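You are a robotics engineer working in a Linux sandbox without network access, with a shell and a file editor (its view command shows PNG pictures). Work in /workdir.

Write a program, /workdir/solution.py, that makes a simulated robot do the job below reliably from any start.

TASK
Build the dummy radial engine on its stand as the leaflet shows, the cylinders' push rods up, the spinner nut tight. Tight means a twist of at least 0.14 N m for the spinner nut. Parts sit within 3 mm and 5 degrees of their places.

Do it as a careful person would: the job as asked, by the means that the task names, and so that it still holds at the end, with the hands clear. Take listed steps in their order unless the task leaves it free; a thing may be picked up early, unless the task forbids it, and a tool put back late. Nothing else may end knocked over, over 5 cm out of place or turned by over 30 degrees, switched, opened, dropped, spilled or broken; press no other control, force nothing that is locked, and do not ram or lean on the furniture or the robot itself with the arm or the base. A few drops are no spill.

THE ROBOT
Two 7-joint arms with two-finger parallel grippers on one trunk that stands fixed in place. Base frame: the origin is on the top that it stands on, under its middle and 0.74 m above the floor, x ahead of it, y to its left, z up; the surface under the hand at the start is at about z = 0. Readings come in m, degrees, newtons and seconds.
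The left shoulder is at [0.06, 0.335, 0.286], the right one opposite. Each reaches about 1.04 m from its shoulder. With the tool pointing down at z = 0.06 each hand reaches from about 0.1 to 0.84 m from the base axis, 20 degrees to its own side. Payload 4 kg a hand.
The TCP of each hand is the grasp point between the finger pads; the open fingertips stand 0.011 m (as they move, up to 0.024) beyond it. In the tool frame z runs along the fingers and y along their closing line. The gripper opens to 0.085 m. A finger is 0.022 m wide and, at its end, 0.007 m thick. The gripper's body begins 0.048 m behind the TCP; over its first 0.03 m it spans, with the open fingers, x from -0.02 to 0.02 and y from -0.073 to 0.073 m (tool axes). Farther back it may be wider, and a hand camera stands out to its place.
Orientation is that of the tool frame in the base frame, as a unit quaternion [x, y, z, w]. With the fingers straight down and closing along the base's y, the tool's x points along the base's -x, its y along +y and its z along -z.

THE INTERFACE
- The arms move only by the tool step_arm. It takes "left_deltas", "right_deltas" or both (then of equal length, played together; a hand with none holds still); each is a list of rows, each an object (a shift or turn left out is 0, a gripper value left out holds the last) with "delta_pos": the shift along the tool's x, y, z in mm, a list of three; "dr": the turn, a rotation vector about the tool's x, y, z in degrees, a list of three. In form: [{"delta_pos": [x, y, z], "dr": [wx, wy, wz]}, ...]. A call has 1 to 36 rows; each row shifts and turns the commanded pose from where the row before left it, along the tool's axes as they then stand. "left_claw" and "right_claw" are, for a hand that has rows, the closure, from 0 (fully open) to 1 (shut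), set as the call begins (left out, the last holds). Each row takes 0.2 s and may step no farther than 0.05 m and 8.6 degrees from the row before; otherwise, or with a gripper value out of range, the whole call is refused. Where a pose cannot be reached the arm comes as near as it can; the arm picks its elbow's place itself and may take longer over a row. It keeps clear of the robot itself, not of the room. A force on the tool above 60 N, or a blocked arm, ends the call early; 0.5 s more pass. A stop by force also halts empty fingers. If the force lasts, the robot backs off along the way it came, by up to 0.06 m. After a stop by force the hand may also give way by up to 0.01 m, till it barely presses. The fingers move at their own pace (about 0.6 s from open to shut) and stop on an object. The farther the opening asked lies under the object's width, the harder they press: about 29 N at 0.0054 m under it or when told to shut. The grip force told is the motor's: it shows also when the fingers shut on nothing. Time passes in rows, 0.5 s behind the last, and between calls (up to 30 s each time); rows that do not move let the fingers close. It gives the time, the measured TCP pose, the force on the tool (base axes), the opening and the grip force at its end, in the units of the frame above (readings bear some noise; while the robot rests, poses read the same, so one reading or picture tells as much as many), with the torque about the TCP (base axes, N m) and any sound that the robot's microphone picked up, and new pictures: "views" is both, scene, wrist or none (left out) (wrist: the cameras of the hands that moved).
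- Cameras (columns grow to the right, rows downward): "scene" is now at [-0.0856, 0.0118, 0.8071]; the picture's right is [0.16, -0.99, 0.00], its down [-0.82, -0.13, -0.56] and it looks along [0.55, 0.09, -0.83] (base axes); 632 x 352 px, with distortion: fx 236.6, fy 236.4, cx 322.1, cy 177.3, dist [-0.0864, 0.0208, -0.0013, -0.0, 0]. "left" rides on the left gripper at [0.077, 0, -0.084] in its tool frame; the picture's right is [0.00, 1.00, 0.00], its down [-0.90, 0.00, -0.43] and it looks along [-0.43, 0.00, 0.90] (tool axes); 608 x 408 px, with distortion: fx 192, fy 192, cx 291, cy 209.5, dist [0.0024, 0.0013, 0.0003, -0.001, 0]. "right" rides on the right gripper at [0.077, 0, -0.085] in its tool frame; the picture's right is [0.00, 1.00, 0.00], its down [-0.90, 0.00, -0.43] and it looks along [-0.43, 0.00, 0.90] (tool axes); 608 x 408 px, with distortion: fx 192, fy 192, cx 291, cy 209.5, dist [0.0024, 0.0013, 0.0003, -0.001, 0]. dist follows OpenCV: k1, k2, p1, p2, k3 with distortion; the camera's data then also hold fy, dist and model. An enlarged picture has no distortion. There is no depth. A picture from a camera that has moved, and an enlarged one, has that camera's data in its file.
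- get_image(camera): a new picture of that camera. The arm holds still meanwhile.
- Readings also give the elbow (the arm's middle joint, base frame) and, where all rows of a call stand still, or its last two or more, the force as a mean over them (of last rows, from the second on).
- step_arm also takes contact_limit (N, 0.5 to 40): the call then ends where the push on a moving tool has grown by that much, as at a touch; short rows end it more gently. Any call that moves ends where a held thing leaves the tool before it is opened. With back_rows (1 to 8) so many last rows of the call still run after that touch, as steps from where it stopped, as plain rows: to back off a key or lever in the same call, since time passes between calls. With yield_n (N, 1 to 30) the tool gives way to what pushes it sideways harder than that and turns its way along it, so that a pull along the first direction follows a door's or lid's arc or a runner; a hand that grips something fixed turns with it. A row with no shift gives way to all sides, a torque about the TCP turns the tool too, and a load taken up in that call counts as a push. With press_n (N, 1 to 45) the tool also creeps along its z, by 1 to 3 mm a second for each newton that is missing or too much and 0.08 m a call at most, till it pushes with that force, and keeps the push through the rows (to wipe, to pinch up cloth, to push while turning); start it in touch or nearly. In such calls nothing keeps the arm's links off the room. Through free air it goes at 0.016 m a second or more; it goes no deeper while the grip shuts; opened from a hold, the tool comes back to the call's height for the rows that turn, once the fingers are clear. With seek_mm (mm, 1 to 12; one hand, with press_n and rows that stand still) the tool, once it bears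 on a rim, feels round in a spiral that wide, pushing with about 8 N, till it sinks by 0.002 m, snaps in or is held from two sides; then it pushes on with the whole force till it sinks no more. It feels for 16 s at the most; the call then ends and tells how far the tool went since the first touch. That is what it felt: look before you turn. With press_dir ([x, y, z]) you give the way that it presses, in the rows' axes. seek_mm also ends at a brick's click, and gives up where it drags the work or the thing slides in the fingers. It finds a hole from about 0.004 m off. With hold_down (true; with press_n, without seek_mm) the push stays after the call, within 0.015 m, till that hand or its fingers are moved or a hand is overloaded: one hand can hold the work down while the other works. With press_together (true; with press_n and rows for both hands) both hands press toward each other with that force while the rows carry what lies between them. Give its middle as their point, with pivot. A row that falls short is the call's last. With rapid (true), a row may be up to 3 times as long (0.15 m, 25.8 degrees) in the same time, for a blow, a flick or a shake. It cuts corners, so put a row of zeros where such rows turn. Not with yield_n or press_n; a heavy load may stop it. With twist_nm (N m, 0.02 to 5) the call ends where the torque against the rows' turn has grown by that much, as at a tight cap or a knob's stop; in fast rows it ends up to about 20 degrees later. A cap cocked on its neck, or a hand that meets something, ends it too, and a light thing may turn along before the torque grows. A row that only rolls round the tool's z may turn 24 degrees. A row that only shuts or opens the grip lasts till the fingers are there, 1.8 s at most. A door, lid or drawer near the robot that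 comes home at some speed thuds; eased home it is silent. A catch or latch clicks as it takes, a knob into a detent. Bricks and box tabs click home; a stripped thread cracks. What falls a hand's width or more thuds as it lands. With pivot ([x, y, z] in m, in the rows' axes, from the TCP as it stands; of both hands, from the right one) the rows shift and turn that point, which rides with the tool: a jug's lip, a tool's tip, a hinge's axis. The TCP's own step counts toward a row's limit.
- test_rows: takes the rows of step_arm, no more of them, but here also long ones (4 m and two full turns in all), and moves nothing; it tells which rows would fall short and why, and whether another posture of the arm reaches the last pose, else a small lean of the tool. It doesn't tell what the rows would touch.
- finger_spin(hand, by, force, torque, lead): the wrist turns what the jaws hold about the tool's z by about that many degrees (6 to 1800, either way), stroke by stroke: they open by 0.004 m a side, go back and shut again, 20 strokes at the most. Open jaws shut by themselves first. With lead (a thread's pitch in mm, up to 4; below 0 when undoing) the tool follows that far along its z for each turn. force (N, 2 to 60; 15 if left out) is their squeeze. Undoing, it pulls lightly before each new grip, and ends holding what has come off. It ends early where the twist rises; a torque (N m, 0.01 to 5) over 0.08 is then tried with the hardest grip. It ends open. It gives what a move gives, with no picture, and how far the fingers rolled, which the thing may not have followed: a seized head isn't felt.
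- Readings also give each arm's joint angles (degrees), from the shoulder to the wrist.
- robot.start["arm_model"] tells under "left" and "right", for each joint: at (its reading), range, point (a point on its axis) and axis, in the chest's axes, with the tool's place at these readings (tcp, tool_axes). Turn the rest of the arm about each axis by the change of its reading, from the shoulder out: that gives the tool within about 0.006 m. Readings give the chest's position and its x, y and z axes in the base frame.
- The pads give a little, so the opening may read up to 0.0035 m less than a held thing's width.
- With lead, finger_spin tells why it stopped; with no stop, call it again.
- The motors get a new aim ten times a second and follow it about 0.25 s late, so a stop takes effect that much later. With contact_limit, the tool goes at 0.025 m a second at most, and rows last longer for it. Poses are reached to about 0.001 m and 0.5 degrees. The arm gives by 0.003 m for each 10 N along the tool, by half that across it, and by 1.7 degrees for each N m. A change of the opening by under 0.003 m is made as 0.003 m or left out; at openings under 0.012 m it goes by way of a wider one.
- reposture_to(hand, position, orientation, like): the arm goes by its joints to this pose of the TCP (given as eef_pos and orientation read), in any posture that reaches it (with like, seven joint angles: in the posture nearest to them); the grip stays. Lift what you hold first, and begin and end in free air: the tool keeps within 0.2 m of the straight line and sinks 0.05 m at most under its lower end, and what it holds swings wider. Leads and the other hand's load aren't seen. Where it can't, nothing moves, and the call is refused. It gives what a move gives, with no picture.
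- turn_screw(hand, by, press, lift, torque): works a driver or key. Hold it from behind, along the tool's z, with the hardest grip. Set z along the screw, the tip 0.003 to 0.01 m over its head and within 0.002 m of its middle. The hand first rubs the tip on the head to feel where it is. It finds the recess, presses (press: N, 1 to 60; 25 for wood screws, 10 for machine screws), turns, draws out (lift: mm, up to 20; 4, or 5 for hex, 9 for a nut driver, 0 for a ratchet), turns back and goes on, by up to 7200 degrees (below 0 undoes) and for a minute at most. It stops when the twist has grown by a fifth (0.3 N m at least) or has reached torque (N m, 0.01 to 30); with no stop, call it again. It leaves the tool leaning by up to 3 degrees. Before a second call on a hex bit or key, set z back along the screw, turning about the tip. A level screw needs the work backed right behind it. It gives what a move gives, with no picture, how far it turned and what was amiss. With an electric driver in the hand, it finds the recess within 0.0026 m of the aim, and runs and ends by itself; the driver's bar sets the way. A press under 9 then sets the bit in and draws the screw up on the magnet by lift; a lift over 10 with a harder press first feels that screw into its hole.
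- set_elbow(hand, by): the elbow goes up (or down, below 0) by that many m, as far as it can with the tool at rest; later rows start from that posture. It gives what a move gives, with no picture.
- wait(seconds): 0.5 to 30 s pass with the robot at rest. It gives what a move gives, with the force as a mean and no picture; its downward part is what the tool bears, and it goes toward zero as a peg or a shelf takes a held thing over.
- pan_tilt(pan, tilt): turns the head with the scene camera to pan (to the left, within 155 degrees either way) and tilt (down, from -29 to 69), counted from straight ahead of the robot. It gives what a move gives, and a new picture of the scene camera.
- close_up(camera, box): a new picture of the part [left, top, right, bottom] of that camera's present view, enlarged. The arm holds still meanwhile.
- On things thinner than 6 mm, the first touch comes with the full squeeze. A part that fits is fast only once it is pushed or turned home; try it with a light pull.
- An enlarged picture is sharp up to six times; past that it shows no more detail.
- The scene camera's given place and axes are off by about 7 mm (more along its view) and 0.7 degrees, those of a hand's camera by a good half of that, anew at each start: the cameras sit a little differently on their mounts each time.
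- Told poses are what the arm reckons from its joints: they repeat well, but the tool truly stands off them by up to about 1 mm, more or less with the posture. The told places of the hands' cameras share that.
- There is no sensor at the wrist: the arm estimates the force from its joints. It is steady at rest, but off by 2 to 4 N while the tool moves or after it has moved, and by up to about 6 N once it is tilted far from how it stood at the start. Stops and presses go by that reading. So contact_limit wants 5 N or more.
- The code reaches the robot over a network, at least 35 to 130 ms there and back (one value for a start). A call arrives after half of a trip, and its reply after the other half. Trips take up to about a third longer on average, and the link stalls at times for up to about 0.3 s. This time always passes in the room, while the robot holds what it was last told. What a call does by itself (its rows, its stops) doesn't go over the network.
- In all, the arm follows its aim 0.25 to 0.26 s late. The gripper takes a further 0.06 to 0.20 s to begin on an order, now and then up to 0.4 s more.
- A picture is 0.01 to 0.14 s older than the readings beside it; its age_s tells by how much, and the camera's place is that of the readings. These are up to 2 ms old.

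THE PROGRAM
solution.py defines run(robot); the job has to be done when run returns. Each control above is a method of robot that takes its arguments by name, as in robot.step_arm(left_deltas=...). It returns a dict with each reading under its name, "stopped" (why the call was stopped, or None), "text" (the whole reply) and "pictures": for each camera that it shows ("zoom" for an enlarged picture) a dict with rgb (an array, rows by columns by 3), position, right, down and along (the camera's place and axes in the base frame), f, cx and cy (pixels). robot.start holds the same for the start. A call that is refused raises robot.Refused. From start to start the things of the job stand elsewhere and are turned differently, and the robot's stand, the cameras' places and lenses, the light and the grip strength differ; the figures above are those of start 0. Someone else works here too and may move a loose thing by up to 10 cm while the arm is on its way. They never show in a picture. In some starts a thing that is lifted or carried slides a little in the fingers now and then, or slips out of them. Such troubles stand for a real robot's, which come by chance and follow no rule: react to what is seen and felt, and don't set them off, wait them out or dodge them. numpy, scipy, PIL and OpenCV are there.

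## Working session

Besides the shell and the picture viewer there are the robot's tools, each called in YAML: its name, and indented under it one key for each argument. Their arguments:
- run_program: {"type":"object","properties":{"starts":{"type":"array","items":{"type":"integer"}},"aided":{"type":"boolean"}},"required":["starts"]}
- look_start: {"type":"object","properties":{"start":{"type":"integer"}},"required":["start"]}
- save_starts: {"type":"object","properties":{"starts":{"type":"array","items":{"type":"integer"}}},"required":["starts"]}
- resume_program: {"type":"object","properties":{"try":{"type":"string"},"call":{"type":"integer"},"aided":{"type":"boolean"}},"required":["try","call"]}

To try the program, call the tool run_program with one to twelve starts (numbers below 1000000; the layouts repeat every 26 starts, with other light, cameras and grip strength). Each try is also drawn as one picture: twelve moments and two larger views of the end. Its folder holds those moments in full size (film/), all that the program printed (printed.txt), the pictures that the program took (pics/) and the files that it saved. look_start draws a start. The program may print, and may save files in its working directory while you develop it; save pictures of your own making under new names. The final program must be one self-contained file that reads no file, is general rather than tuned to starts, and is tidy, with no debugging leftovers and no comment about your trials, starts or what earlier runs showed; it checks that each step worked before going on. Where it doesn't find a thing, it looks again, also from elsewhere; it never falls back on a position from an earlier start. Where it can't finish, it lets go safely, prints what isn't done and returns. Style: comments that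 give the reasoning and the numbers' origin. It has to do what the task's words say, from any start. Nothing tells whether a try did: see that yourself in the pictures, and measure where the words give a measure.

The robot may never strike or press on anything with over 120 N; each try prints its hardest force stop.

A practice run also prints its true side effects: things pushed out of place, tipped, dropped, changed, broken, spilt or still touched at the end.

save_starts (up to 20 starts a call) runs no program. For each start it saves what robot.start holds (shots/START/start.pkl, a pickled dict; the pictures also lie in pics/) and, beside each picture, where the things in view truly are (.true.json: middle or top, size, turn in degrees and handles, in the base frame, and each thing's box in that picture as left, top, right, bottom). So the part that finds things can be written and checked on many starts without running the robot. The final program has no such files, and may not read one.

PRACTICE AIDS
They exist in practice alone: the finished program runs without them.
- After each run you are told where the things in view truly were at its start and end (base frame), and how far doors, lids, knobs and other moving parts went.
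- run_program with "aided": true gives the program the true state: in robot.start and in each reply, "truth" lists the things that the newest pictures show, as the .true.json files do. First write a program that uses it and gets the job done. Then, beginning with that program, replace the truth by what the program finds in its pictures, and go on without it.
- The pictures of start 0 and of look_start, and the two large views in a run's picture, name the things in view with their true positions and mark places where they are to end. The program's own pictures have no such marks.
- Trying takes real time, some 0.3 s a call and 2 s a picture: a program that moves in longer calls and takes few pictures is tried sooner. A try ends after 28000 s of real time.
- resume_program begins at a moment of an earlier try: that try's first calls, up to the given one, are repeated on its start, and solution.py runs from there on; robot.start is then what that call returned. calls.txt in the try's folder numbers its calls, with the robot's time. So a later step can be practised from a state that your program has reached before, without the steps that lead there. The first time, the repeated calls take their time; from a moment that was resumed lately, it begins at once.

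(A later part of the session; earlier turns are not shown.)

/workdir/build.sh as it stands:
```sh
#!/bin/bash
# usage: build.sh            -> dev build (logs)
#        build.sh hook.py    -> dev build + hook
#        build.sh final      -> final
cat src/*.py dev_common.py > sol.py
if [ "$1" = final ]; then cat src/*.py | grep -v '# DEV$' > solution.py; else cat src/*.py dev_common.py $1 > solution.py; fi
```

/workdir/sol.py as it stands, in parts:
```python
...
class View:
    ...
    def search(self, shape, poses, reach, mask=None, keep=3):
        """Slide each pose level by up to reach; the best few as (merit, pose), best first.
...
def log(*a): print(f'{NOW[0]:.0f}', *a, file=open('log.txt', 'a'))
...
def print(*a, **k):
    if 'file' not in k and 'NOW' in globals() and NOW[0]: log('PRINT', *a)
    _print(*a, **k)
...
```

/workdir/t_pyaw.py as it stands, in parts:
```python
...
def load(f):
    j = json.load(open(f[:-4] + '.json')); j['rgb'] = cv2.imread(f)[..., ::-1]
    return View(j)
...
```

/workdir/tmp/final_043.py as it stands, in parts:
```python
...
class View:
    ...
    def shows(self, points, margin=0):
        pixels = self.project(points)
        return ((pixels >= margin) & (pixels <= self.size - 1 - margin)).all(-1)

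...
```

```bash
cd /workdir && sed -n 150,251p src/b_shapes.py
```

```text
def bored_disc(radius, height, polished=False):
    return Shape([disc(radius, height, 0.4)], [(4.2, height, 1), (4.2, 0, -1)], polished=polished)


def ring_shape():
    """Put together from wedges, so that the table shows through it."""
    profile = (16.5, 0), (21, 0), (23, 2), (23, 8), (21, 10), (16.5, 10)
    corners = lathe(*profile, sides=24).reshape(len(profile), 24, 3)
    return Shape([corners[:, [k - 1, k]].reshape(-1, 3) for k in range(24)])


def cover_shape():
    return Shape([lathe((34.5, 0), (34.5, 4), sides=64), lathe((28.4, 4), (24, 14)),
                  lathe((15, 14), (15, 28.8), (13.8, 30))], [(4.2, 30, 1), (4.2, 0, -1)])


def propeller_shape():
    """The hub, and the blades along x as flat outlines at half its height."""
    outline = ((12, 5.5), (45, 11.5), (65, 12), (90, 9), (108, 5), (114, 1))
    blade = np.array([[r, side * half, z] for r, half in outline
                      for side in (1, -1) for z in (5.9, 6.1)]) * MM
    return Shape([disc(12, 12, 0.4), blade, blade * [-1, 1, 1]], [(4.2, 12, 1), (4.2, 0, -1)])


def nut_shape():
    """A fluted collar 15 mm high under a dome."""
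    profile = ((13, 0), (13, 15), (12.4, 19.5), (10.4, 25), (7.6, 29), (4, 31.8), (1, 33))
    return Shape([lathe(*profile, sides=32)], [(4.2, 0, -1), (13.1, 15, 1), (13.1, 15, -1)], polished=True)


class Kind:
    """One kind of part.

    rests: the turns in which it can lie, the usual ones first; usual: how many those are.
    grips: ways to hold it for fitting, best first, as (a point on the tool's axis, the fingers'
        closing line, their span), all in the part's frame; spare_grips: ways only to move it.
    floor: how low the fingertips may reach beside it while it is upright.
    seat: its height over the plate on the finished engine.
    """

    def __init__(self, name, shape, colour, floor, seat, rests, grips, spare_grips=(), usual=1):
        self.name, self.shape, self.colour, self.usual = name, shape, colour, usual
        self.floor, self.seat, self.grips, self.spare_grips = floor * MM, seat * MM, grips, list(spare_grips)
        self.rests = [frame(rest[:3, 3]) @ self.lying(rest) for rest in rests]
        # Spheres that enclose it; a long part takes a row of small ones.
        self.balls = ([(shape.middle, shape.radius)] if shape.radius < 0.05 else
                      [(shape.middle + [x, 0, 0], 0.022) for x in np.linspace(-0.1, 0.1, 7)])

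    def lying(self, turn, place=(0, 0)):
        """The pose in which it is turned so and touches the table, with its middle over a place."""
        pose = frame(rotation=turn[:3, :3])
        lowest = apply(pose, np.vstack(self.shape.solids))[:, 2].min()
        return frame(np.r_[place[:2] - apply(pose, self.shape.middle)[:2], -lowest]) @ pose


def grip(point, line, span):
    return np.array(point) * MM, np.array(line), span * MM


def all_round(height, span):
    return [grip((0, 0, height), about('z', turn)[:3, 1], span) for turn in range(0, 360, 15)]


def aslant(shape):
    """Grips between the outermost places along lines in the y-z plane."""
    corners, grips = np.vstack(shape.solids), []
    for line in [about('x', 22.5 * k)[:3, 1] for k in range(16) if k % 8]:
        along = corners @ line
        low, high = (corners[np.abs(along - end) < 0.01 * MM].mean(0) for end in (along.min(), along.max()))
        grips.append(((low + high) / 2, line, np.ptp(along)))
    return grips


UPRIGHT, PEG_HEIGHT = np.eye(4), 14 * MM
CYLINDER = Kind('cylinder', cylinder_shape(), 'grey', -8, 13.6,
                [UPRIGHT, about('x', 90), about('x', -90), about('x', 180) @ about('y', 6), about('y', -90)],
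                [grip((x, 0, 0), (0, 1, 0), 25.5) for x in (24, 31, 17)],
                [grip((x, 0, 0), (0, -1, 0), 25.5) for x in (24, 31, 17, 10, 40)]
                + [grip((x, 0, 0), (0, 1, 0), 25.5) for x in (10, 40)]
                + [grip((26, 0, 5), (way, 0, 0), 63.2) for way in (1, -1)])
COVER = Kind('cover', cover_shape(), 'grey', 17, 24.5, [UPRIGHT, about('x', 180)], all_round(30, 30))
RING = Kind('ignition ring', ring_shape(), 'gold', 2, 38.5, [UPRIGHT], all_round(16, 46))
HUB = Kind('drive hub', bored_disc(13, 12, polished=True), 'grey', 2, 54.5, [UPRIGHT, ON_ITS_SIDE], all_round(15, 26))
PROPELLER = Kind('propeller', propeller_shape(), 'wood', 2, 66.5, [UPRIGHT], all_round(16, 24)[::12])
WASHER = Kind('washer', bored_disc(12, 4), 'blue', -3.5, 78.5, [shift(z=PEG_HEIGHT), UPRIGHT],
              all_round(11, 24), usual=2)
NUT = Kind('spinner nut', nut_shape(), 'grey', 3, 82.5, [ON_ITS_SIDE, about('y', 99), UPRIGHT], all_round(14, 26),
           aslant(nut_shape()), usual=3)
STEPS = [CYLINDER] * 7 + [COVER, RING, HUB, PROPELLER, WASHER, NUT]

STAND = stand_shape()
PLATE_HEIGHT, PLATE_RADIUS = 43 * MM, 92 * MM
WALL_TOP, SHAFT_TOP = 24.5 * MM, 96 * MM

PLATE = Shape(STAND.solids[:1])
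FOOT = Shape([box((-66, 66), (-66, 66), (-43, -31))])       # the board under the plate
PEG = Shape([lathe((36, 0), (36, 5)), lathe((9, 5), (9, 14), (4, 22))])        # the washer's holder

# The leaflet is an A3 board that leans back on a prop; its origin is the middle of its lower edge and it faces +y.
LEAFLET = Shape([np.array([[x, y, z] for x in (-210, 210) for y, z in section]) * MM for section in
                 (((0, 0), (-151, 267), (-5, 0)), ((-6, 0), (-105, 180), (-193, 0)))], spacing=10 * MM)
```

```bash
cd /workdir && cat > tmp/slips.py <<'E'
import sys, glob, cv2, json, numpy as np
# the last two pictures before each wait, by the order of the picture calls
cases=[('043_start341',391),('043_start341',426),('043_start341',450),('043_start343',386),('043_start343',447),('044_start350',86),('044_start350',482),('044_start350',506),('044_start353',354),('044_start353',382),('044_start360',381),('044_start361',92)]
ims=[]
for r,c in cases:
    calls=[l.split() for l in open(f'runs/{r}/calls.txt') if l[0].isdigit()]
    pc=[int(x[0]) for x in calls if x[3] in('get_image','close_up','pan_tilt')]
    fs=[f for f in sorted(glob.glob(f'runs/{r}/pics/*.png')) if '000_' not in f]
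    assert len(pc)==len(fs),(len(pc),len(fs))
    k=max(i for i,x in enumerate(pc) if x<c)
    for f in fs[k],fs[k+2]:
        j=json.load(open(f[:-3]+'json'))
        im=cv2.resize(cv2.imread(f),(225,151),interpolation=cv2.INTER_AREA)
        cv2.putText(im,r[-3:]+' '+f.split('/')[-1][:3]+' z%.2f'%j['along'][2],(3,14),0,.45,(0,255,255),1); ims.append(im)
cv2.imwrite('tmp/m.png',np.vstack([np.hstack(ims[i:i+6]) for i in range(0,len(ims),6)]))
E
python tmp/slips.py
python - <<'E'
import glob,re,collections
S=collections.defaultdict(lambda:[0,0,0])
for f in sorted(glob.glob('runs/0[34]*/log.txt')):
    key=None
    for l in open(f):
        m=re.search(r'PLAN (.*?) (left|right) .*span (\d+) leans \[([^\]]*)\]',l)
        if m:
            le=[int(float(x)) for x in m[4].split()]
            key=(m[1],int(m[3]),tuple(le),'fetch' in l) if 'nut' in m[1] else (m[1],)
        if ' shut ' in l and key: S[key][0]+=1
        if 'slipped out' in l and key: S[key][1]+=1
        if 'fingers missed' in l and key: S[key][2]+=1
for k in sorted(S): print(k,S[k])
E
```

```text
('cover',) [48, 2, 1]
('cylinder',) [399, 1, 7]
('drive hub',) [57, 1, 2]
('ignition ring',) [47, 1, 1]
('propeller',) [49, 1, 0]
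('spinner nut', 26, (-45, 54), True) [15, 1, 0]
('spinner nut', 26, (-45, 56), True) [1, 0, 0]
('spinner nut', 26, (-30, 60), True) [11, 2, 0]
('spinner nut', 26, (-30, 62), True) [2, 0, 0]
('spinner nut', 26, (-15, -15), True) [1, 0, 0]
('spinner nut', 26, (-15, -6), True) [1, 0, 0]
('spinner nut', 26, (0,), False) [45, 1, 0]
('spinner nut', 26, (0, -9), True) [2, 0, 0]
('spinner nut', 26, (0, 0), True) [5, 0, 0]
('spinner nut', 26, (0, 9), True) [9, 0, 0]
('spinner nut', 26, (15, 15), True) [1, 0, 0]
('spinner nut', 26, (15, 24), True) [3, 0, 0]
('spinner nut', 26, (30, 21), True) [4, 1, 1]
('spinner nut', 26, (45, -45), True) [1, 0, 0]
('spinner nut', 26, (60, -39), True) [11, 0, 0]
('spinner nut', 26, (60, -38), True) [1, 0, 0]
('spinner nut', 26, (60, -30), True) [4, 0, 0]
('spinner nut', 31, (0, 0), True) [1, 0, 0]
('spinner nut', 31, (0, 9), True) [1, 0, 0]
('spinner nut', 31, (15, 15), True) [1, 0, 0]
('spinner nut', 31, (30, 30), True) [1, 0, 0]
('spinner nut', 31, (45, 54), True) [2, 0, 0]
('spinner nut', 33, (0, 0), True) [3, 2, 1]
('spinner nut', 33, (0, 9), True) [1, 0, 0]
('spinner nut', 33, (15, 15), True) [2, 0, 0]
('spinner nut', 34, (0, 0), True) [3, 0, 0]
('spinner nut', 34, (0, 9), True) [1, 0, 0]
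('spinner nut', 34, (15, 6), True) [1, 0, 0]
('spinner nut', 34, (15, 15), True) [2, 0, 0]
('spinner nut', 34, (30, 30), True) [2, 0, 0]
('spinner nut', 34, (45, 45), True) [1, 0, 0]
('spinner nut', 34, (45, 54), True) [1, 0, 1]
('spinner nut', 35, (0, -9), True) [1, 0, 0]
('spinner nut', 35, (0, 9), True) [3, 0, 0]
('spinner nut', 35, (15, 6), True) [5, 0, 0]
('spinner nut', 35, (15, 15), True) [1, 0, 0]
('spinner nut', 35, (30, 21), True) [2, 0, 0]
('spinner nut', 35, (45, 54), True) [2, 0, 2]
('spinner nut', 36, (0, 0), True) [1, 0, 0]
('spinner nut', 36, (15, 6), True) [1, 0, 0]
('spinner nut', 36, (15, 15), True) [2, 0, 0]
('spinner nut', 36, (30, 39), True) [2, 0, 0]
('spinner nut', 36, (45, 45), True) [2, 0, 1]
('washer',) [45, 0, 0]
```

View /workdir/tmp/m.png

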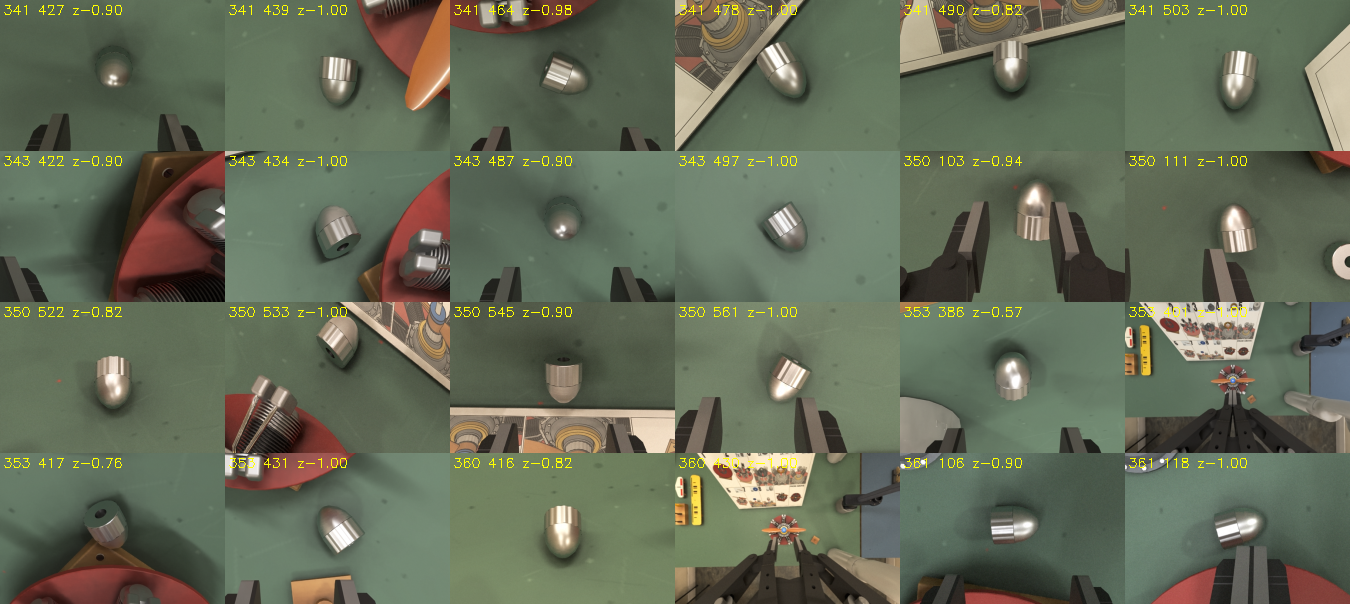

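```bash
cd /workdir && python - <<'E'
import glob,re,collections
import numpy as np
rows=collections.defaultdict(list)
for f in sorted(glob.glob('runs/0[34]*/log.txt')):
    plan=None; w0=None; out=[]
    for l in open(f):
        if 'PLAN' in l: plan=l.split('span')[-1].strip()
        if ' shut ' in l: w0=float(re.search(r'w=([\d.]+)',l)[1])
        m=re.search(r'held \d+ (.*?) (-?[\d.]+) \[\[([^\]]*)\] \[([^\]]*)\]\] w=([\d.]+)(.*)',l)
        if m:
            d=np.array(m[3].split(),float); r=np.array(m[4].split(),float)
            t=re.search(r'd=\[([^\]]*)\].*tilt (\d+)',m[6])
            rows[m[1]].append((np.linalg.norm(d),))
            if np.linalg.norm(d)>2.5 or float(m[2])<.85: out.append(f'{l.split()[0]} {m[1][:8]} m{m[2]} {d.round(1)} {r.round(0)} w{w0}->{m[5]} {t and t[1]} {t and t[2]} | {plan[:24]}')
        if 'slipped' in l: out.append(l.strip()[:60]+' | '+plan[:28]+f' w{w0}')
    if out: print(f[5:-8]); [print('   ',re.sub(' +',' ',o)) for o in out]
for k,v in rows.items(): v=np.array(v)[:,0]; print(k,len(v),np.percentile(v,[50,90]).round(1),(v>2.5).sum())
E
```

```text
033_start11
    654 PRINT Setback: the spinner nut slipped out. | 26 leans [-30. 60.] open 42 w24.7
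033_start14
    178 spinner m0.48 [ 0.1 -0. 0.1] [-0. -0. 0.] w25.3->25.3 0.5 8. 1.2 95 | 34 leans [0. 0.] open 50
033_start16
    609 spinner m1.35 [-2. 0.1 2.2] [-0. -0. -0.] w25.3->25.3 -0.4 0.5 -0.2 0 | 26 leans [-45. 54.] ope
033_start20
    189 cylinder m1.22 [ 2.8 -0.1 -0.4] [-0. 1. -0.] w25.9->25.5 2.2 1.1 1.8 1 | 26 leans [0.] open 42 co
    480 cylinder m0.8 [-1.6 -0.2 -0. ] [0. 0. 0.] w25.5->25.5 -2. 1.1 -0.8 0 | 26 leans [-0. -0.] open 
    747 spinner m1.1 [-2.8 0.1 1.7] [-0. -0. 0.] w25.2->25.2 -1. 2.3 -0.6 1 | 26 leans [ 60. -39.] ope
033_start21
    516 PRINT Setback: the cover slipped out. | 30 leans [15.] open 46 cost w29.7
    540 PRINT Setback: the cover slipped out. | 30 leans [15.] open 46 cost w29.0
033_start25
    204 cylinder m1.3 [0.2 0.2 2.5] [ 0. -1. 0.] w25.6->25.6 -1.3 -0.5 -0.4 2 | 26 leans [-0.] open 42 c
    459 propelle m0.82 [-0.9 0.2 -0.5] [ 0. -0. -0.] w24.0->23.7 -0.2 -0.6 -0.7 0 | 24 leans [-0.] open 40 c
    469 PRINT Setback: the propeller slipped out. | 24 leans [-0.] open 40 cost w24.0
    589 PRINT Setback: the spinner nut slipped out. | 26 leans [-45. 54.] open 42 w25.3
034_start208
    378 PRINT Setback: the drive hub slipped out. | 26 leans [15.] open 42 cost w24.0
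034_start212
    185 spinner m0.6 [0.3 0. 0.3] [ 0. -0. 0.] w25.9->25.5 -2.7 2.8 0.4 98 | 31 leans [45. 54.] open 
034_start227
    181 cylinder m1.26 [ 3.1 -0. -2.7] [-0. 0. -0.] w25.9->25.7 -2.3 1.8 1.5 0 | 26 leans [-30.] open 42 
    527 cylinder m1.31 [ 0.1 -0.1 2.8] [ 0. -0. 0.] w25.9->25.7 0.3 -0.1 -0.2 3 | 26 leans [0.] open 42 co
034_start231
    194 spinner m0.69 [0.6 0. 1.7] [ 0. 0. -0.] w33.3->33.3 -2.1 -1.2 -1.2 90 | 35 leans [-0. -9.] open 
035_start238
    214 PRINT Setback: the cylinder slipped out. | 26 leans [0.] open 42 cost 1 w25.7
    699 spinner m1.29 [-1.8 -0.1 2.4] [ 0. -0. 0.] w25.1->25.1 -0.2 1.9 -1.1 1 | 26 leans [-45. 54.] ope
035_start240
    495 spinner m0.73 [-0.6 0.1 6. ] [0. 0. 0.] w32.8->32.8 1.9 -2.7 -5.8 90 | 35 leans [15. 6.] open 
035_start242
    120 cylinder m1.35 [-0.5 0.2 2.8] [ 0. -0. -0.] w25.7->25.7 -1. -0.3 0.9 2 | 26 leans [15.] open 42 c
035_start247
    508 PRINT Setback: the ignition ring slipped out. | 46 leans [30.] open 62 cost w44.1
035_start248
    282 spinner m0.55 [0.3 0.1 4.5] [0. 0. 0.] w24.7->24.7 -1.5 3. -3.5 97 | 31 leans [0. 9.] open 47
    690 spinner m1.41 [-1.9 0.1 2.3] [-0. -0. -0.] w25.1->25.1 0.1 0.5 0.1 0 | 26 leans [-45. 54.] ope
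035_start253
    303 cylinder m1.19 [-1.9 0.2 2.6] [-0. 0. 0.] w25.6->25.6 -0.4 -0.1 -0.4 4 | 26 leans [30.] open 42 c
    678 PRINT Setback: the spinner nut slipped out. | 26 leans [-30. 60.] open 42 w25.2
035_start254
    239 cylinder m1.23 [ 1.9 0.1 -1.8] [ 0. -0. 0.] w25.9->25.9 -0.9 4.3 0.9 0 | 26 leans [-30.] open 34 
035_start257
    582 spinner m0.96 [-2.5 -0.2 1.6] [-0. 0. -0.] w25.3->25.3 -0.4 -0.5 -0.6 8 | 26 leans [-30. 62.] ope
035_start259
    384 cylinder m1.2 [-1.1 0.3 4.1] [ 0. -0. -0.] w25.5->25.5 0.7 0.8 -0.6 2 | 26 leans [15.] open 42 c
    545 drive hu m1.51 [-2.2 0.1 2.2] [ 0. -0. 0.] w23.9->23.9 0.9 -0.5 -2.3 7 | 26 leans [30.] open 42 c
    644 PRINT Setback: the spinner nut slipped out. | 26 leans [30. 21.] open 42 c w25.8
041_start235
    632 spinner m0.6 [-0. -0.1 1.5] [-0. 0. -0.] w25.2->25.2 -4.2 -4.4 -1.4 99 | 34 leans [-0. 9.] open 
    657 spinner m0.48 [-1.3 0. 0.1] [ 0. -0. 0.] w25.2->25.2 -1.7 -4.7 0.1 96 | 31 leans [-0. -0.] open 
    793 spinner m0.52 [0.2 0. 0.1] [-0. -0. -0.] w25.2->25.2 -3.1 1.9 0.3 100 | 31 leans [15. 15.] open 
    829 spinner m1.3 [-0.7 -0.2 2.9] [-0. 0. -0.] w33.7->33.7 -0.1 -1.1 -2.5 96 | 33 leans [15. 15.] open 
    898 spinner m0.73 [-0.2 -0. -0. ] [ 0. -0. 0.] w25.2->25.2 0. 6. 1.2 90 | 34 leans [15. 15.] open 
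    1074 spinner m0.52 [ 0.1 -0. 0.1] [0. 0. 0.] w25.2->25.2 -3.2 2.3 0.1 94 | 31 leans [30. 30.] open 
    1227 spinner m0.52 [4.8 0.2 2.8] [-0. 0. -0.] w25.2->25.2 -0.5 4.8 -0.1 100 | 34 leans [30. 30.] open 
    1388 spinner m0.61 [ 1.8 -0. 2.4] [-0. 0. -0.] w26.0->26.0 2.5 1. -0.4 99 | 31 leans [45. 54.] open 
042_start1014
    582 PRINT Setback: the spinner nut slipped out. | 33 leans [-0. -0.] open 49 c w33.6
042_start1030
    789 spinner m1.37 [-1.7 0.1 2.4] [-0. -0. -0.] w25.4->25.4 0.9 -0.4 -0.8 0 | 26 leans [-45. 54.] ope
042_start1035
    648 PRINT Setback: the spinner nut slipped out. | 26 leans [0.] open 42 cost 1 w25.5
042_start1037
    630 spinner m1.37 [-1.9 -0.1 2.1] [-0. -0. -0.] w25.2->25.2 -0.2 0.8 -1.9 0 | 26 leans [-45. 54.] ope
042_start1038
    350 cylinder m0.65 [ 0.6 -0.1 0.9] [-0. 1. -0.] w26.1->25.5 1.1 -1.9 -0.6 90 | 26 leans [-30. 60.] ope
    387 cylinder m0.72 [-2.4 0.1 2. ] [ 0. 1. -0.] w26.1->26.1 0.7 2.5 -1.4 6 | 26 leans [ 45. -39.] ope
042_start1039
    692 spinner m1.32 [-2.1 -0. 2.2] [ 0. -0. 0.] w25.3->25.3 -0.2 0.9 0.1 0 | 26 leans [-45. 54.] ope
042_start1054
    603 drive hu m1.08 [-4.1 0. 0. ] [ 0. -0. -0.] w24.0->24.0 1.4 -3.3 -3.2 0 | 26 leans [0.] open 42 co
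045_start358
    664 PRINT Setback: the spinner nut slipped out. | 33 leans [0. 0.] open 49 cos w33.6
propeller 49 [0.4 1.1] 0
washer 45 [0.4 1.3] 0
spinner nut 148 [0.9 1.8] 13
cylinder 394 [0.5 1.2] 9
cover 45 [0.5 0.8] 0
ignition ring 45 [0.7 1. ] 0
drive hub 54 [0.5 1.5] 2
```

```bash
cd /workdir
./build.sh; (python t_sim.py 0 12 0 > tmp/sim_a.txt 2>&1 &  python t_sim.py 13 25 0 > tmp/sim_b.txt 2>&1; wait); cat tmp/sim_a.txt tmp/sim_b.txt | cut -c1-200
```

```text
0 L0 ok odd=0 n=23 t=711 cpu=47 | cyli+0F@0.27,-0.03 cyli+0 cyli+0 cyli+0 cyli+0 cyli+0 cyli+0 [moved cyli [ 0.39 -0.13]] cyli+0 cyli+0 [moved cyli [0.68 0.15]] cyli+0F@0.65,0.36 cyli+0 cove+0 igni+0 
1 L1 ok odd=0 n=19 t=690 cpu=16 | cyli+0 cyli+0 cyli+0 cyli+0 cyli+0 cyli+15 cyli+30F@0.64,0.22 cyli+0 cove+15 [moved cove [0.32 0.27]] cove+0 igni+0 driv+15 prop+0 sq11s wash+30 spin-30F@0.63,0.24 sp
2 L2 ok odd=0 n=21 t=688 cpu=13 | cyli+15Fd@0.31,-0.02 cyli+0 cyli+0 cyli+0 cyli+0 cyli+0 cyli+0 [moved cyli [ 0.31 -0.22]] cyli+0 cyli+0F@0.28,0.02 [moved cyli [0.26 0.13]] cyli+0 cove+0 igni+15 driv
3 L3 ok odd=0 n=21 t=746 cpu=18 | driv+0F@0.63,0.15 propDRAG cyli+0 [moved cyli [0.53 0.12]] cyli+0 cyli+0 cyli+0 cyli+0 cyli-15 cyli+15 cyli+30F@0.71,0.25 cyli+0 cove+15 igni+30 driv+0 prop+0 sq12s w
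4 L4 ok odd=0 n=19 t=796 cpu=31 | spin(H)+15FLd@0.61,0.20 propDRAG cyli+0 cyli+0 cyli+0 cyli+0 cyli+0 cyli+15 cyli-15 cove+15 igni+45 driv+30 prop+0 sq18s wash+30 spin+0FL@0.60,0.19 spin+60F@0.60,0.21
5 L5 ok odd=0 n=21 t=735 cpu=17 | driv+0F@0.66,0.27 prop(H)DRAG cyli+0 [moved cyli [0.41 0.34]] [moved cyli [0.47 0.27]] cyli-15d cyli+0 cyli+0 cyli+0 cyli+0 cyli+0 cyli-15 cove+0 igni+15 driv+0 prop+
6 L6 ok odd=0 n=23 t=773 cpu=25 | cyli+0 [moved cyli [0.65 0.2 ]] cyli+0 cyli+0 cyli+15 cyli+15 cyli+0F@0.64,0.29 cyli+0 cyli+0 cyli+15F@0.66,0.21 cyli+0 [moved cyli [0.72 0.26]] cyli+0 cove+15 igni+0
7 L7 ok odd=0 n=25 t=824 cpu=32 | cyli+0 cyli+0F@0.46,0.34 propDRAG cyli+0 cyli+0 [moved cyli [0.62 0.36]] cyli+0 cyli+0 cyli+0 cyli+0 cyli+0 cove+15 igni+45 [moved igni [0.04 0.25]] igni(H)-15F@0.60,
8 L8 ok odd=0 n=22 t=735 cpu=18 | spin+15FLd@0.55,0.32 cyli+0 cyli+0 cyli+0 cyli+0 cyli+0 cyli+15 [moved cyli [0.54 0.09]] cyli+15 cyli+0 cove+15 igni+30 driv+0 prop+0 [moved prop [0.29 0.3 ]] prop+15
9 L9 ok odd=0 n=24 t=802 cpu=29 | driv+0F@0.48,0.21 cyli+15Fd@0.42,0.33 cyli+0 cyli+0 cyli+0 cyli+0 cyli+0 cyli+0 cyli+0 cove+15 [moved cove [0.01 0.17]] cove+30 (route 9s) igni+30 driv+0 prop(H)+0Fd@
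10 L10 ok odd=0 n=23 t=739 cpu=19 | cyli+0 cyli+0 cyli+0 [moved cyli [0.69 0.17]] cyli+0 cyli+0 cyli+0 cyli+15 cyli+15 cove+15 [moved cove [0.21 0.2 ]] cove+15 igni+30 driv+0 driv+0 driv+0 prop+0 sq11
11 L11 ok odd=0 n=21 t=753 cpu=19 | cyli+15Fd@0.28,0.10 [moved cyli [0.49 0.33]] cyli+0F@0.27,0.09 cyli+0 cyli+0 [moved cyli [0.65 0.34]] cyli+0 cyli+0 cyli+0 cyli+0 cyli+0 cyli+15 cove+15 igni+15 dri
13 L13 ok odd=0 n=26 t=835 cpu=26 | cyli+0F@0.27,-0.09 cyli+0F@0.22,-0.05 cyli+0 cyli+0 cyli+0 cyli+0 cyli+30F@0.28,-0.07 cyli+0 cyli+45F@0.26,-0.07 cyli+0 cyli-30F@0.26,-0.06 cyli+0 cove+0 igni+30 dr
14 L14 ok odd=0 n=19 t=746 cpu=15 | spin+15FLd@0.62,0.29 cyli+0 cyli+0 cyli+0 cyli+0 cyli+0 cyli-15 cyli-15 cove+30 igni+15 driv+0 prop+0 sq29s wash+15 spin-30F@0.63,0.21 spin+0 [moved spin [0.69 0.22
15 L15 ok odd=0 n=18 t=671 cpu=15 | cyli+0 propDRAG cyli+0 cyli+0 cyli+0 cyli+0 cyli+0 cyli+30F@0.65,0.22 cyli+0 cove+15 igni+0 driv+15 prop+0 sq12s wash+0 spin+60F@0.63,0.24 spin+0 sq18s
16 L16 ok odd=0 n=24 t=767 cpu=23 | cyli+15F@0.67,0.32 cyli+0 cyli+0 cyli+0 cyli+0 cyli+0 cyli+15 cyli+30F@0.64,0.20 [moved cyli [0.92 0.34]] cyli+30F@0.63,0.20 cyli+0 cove+0 igni+0 driv+45 prop+0 sq1
17 L17 ok odd=0 n=23 t=749 cpu=20 | cyli+0d cyli+0 [moved cyli [ 0.23 -0.11]] cyli+0 cyli+0 cyli+15 cyli+0F@0.65,-0.13 cyli+0 cyli+30F@0.63,-0.12 [moved cyli [ 0.22 -0.32]] cyli+30F@0.62,-0.12 cyli+0 
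18 L18 ok odd=0 n=19 t=727 cpu=15 | driv+0F@0.63,0.24 propDRAG cyli+0 cyli+0 cyli+0 cyli+0 cyli+15 cyli-15 cyli+15F@0.71,0.29 cyli+0 cove+0 igni+0 driv+0 prop+0 sq11s wash+15 spin-30F@0.39,0.39 spin+0
19 L19 ok odd=0 n=24 t=827 cpu=29 | cyli+30Fd@0.61,-0.23 [moved cyli [ 0.37 -0.32]] [moved cyli [ 0.34 -0.33]] cyli+0 cyli+0 cyli-15 cyli+15F@0.63,-0.27 cyli+0 cyli+30F@0.64,-0.27 cyli+0 cyli+30F@0.63
20 L20 ok odd=0 n=26 t=836 cpu=30 | cyli+0 cyli+0 [moved cyli [ 0.29 -0.19]] cyli(H)+15Fd@0.24,-0.09 cyli+0 cyli+15 cyli-15 cyli+30F@0.26,-0.04 [moved cyli [ 0.07 -0.08]] cyli+45F@0.25,-0.08 cyli+0 cy
21 L21 ok odd=0 n=21 t=714 cpu=16 | cyli+0 [moved cyli [0.7  0.25]] cyli+0 cyli+0 cyli+0 [moved cyli [0.68 0.34]] cyli+0 cyli+0 cyli+0 cyli-15 cyli+30F@0.67,0.29 cyli+0 cove+15 igni+0 driv+45 prop+0 s
22 L22 ok odd=0 n=22 t=740 cpu=18 | cyli+0F@0.63,0.26 cyli+0 cyli+0 cyli+0 cyli+0 cyli+0 [moved cyli [0.48 0.32]] cyli+0 cyli+0 cyli+0 cove+15 [moved cove [0.09 0.06]] cove+0 igni+30 driv+15 prop+15 s
23 L23 ok odd=0 n=20 t=742 cpu=23 | driv+0F@0.60,0.24 cyli+0F@0.67,0.28 cyli+0 spin+0FL@0.71,0.13 cyli+0 cyli+0 cyli+0 cyli+0 cyli+0 cyli+0 cove+0 igni+30 (route 4s) driv+0 prop+0 sq20s wash+15 spin-3
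24 L24 ok odd=0 n=19 t=723 cpu=14 | cyli+0F@0.68,0.35 cyli+0 cyli+0 cyli+0 cyli+0 cyli+0 cyli-15 cyli+30F@0.67,0.19 [moved cyli [0.81 0.28]] cyli-15 cove+15 igni+30 driv+15 prop+0 sq19s wash+0 spin+60
```

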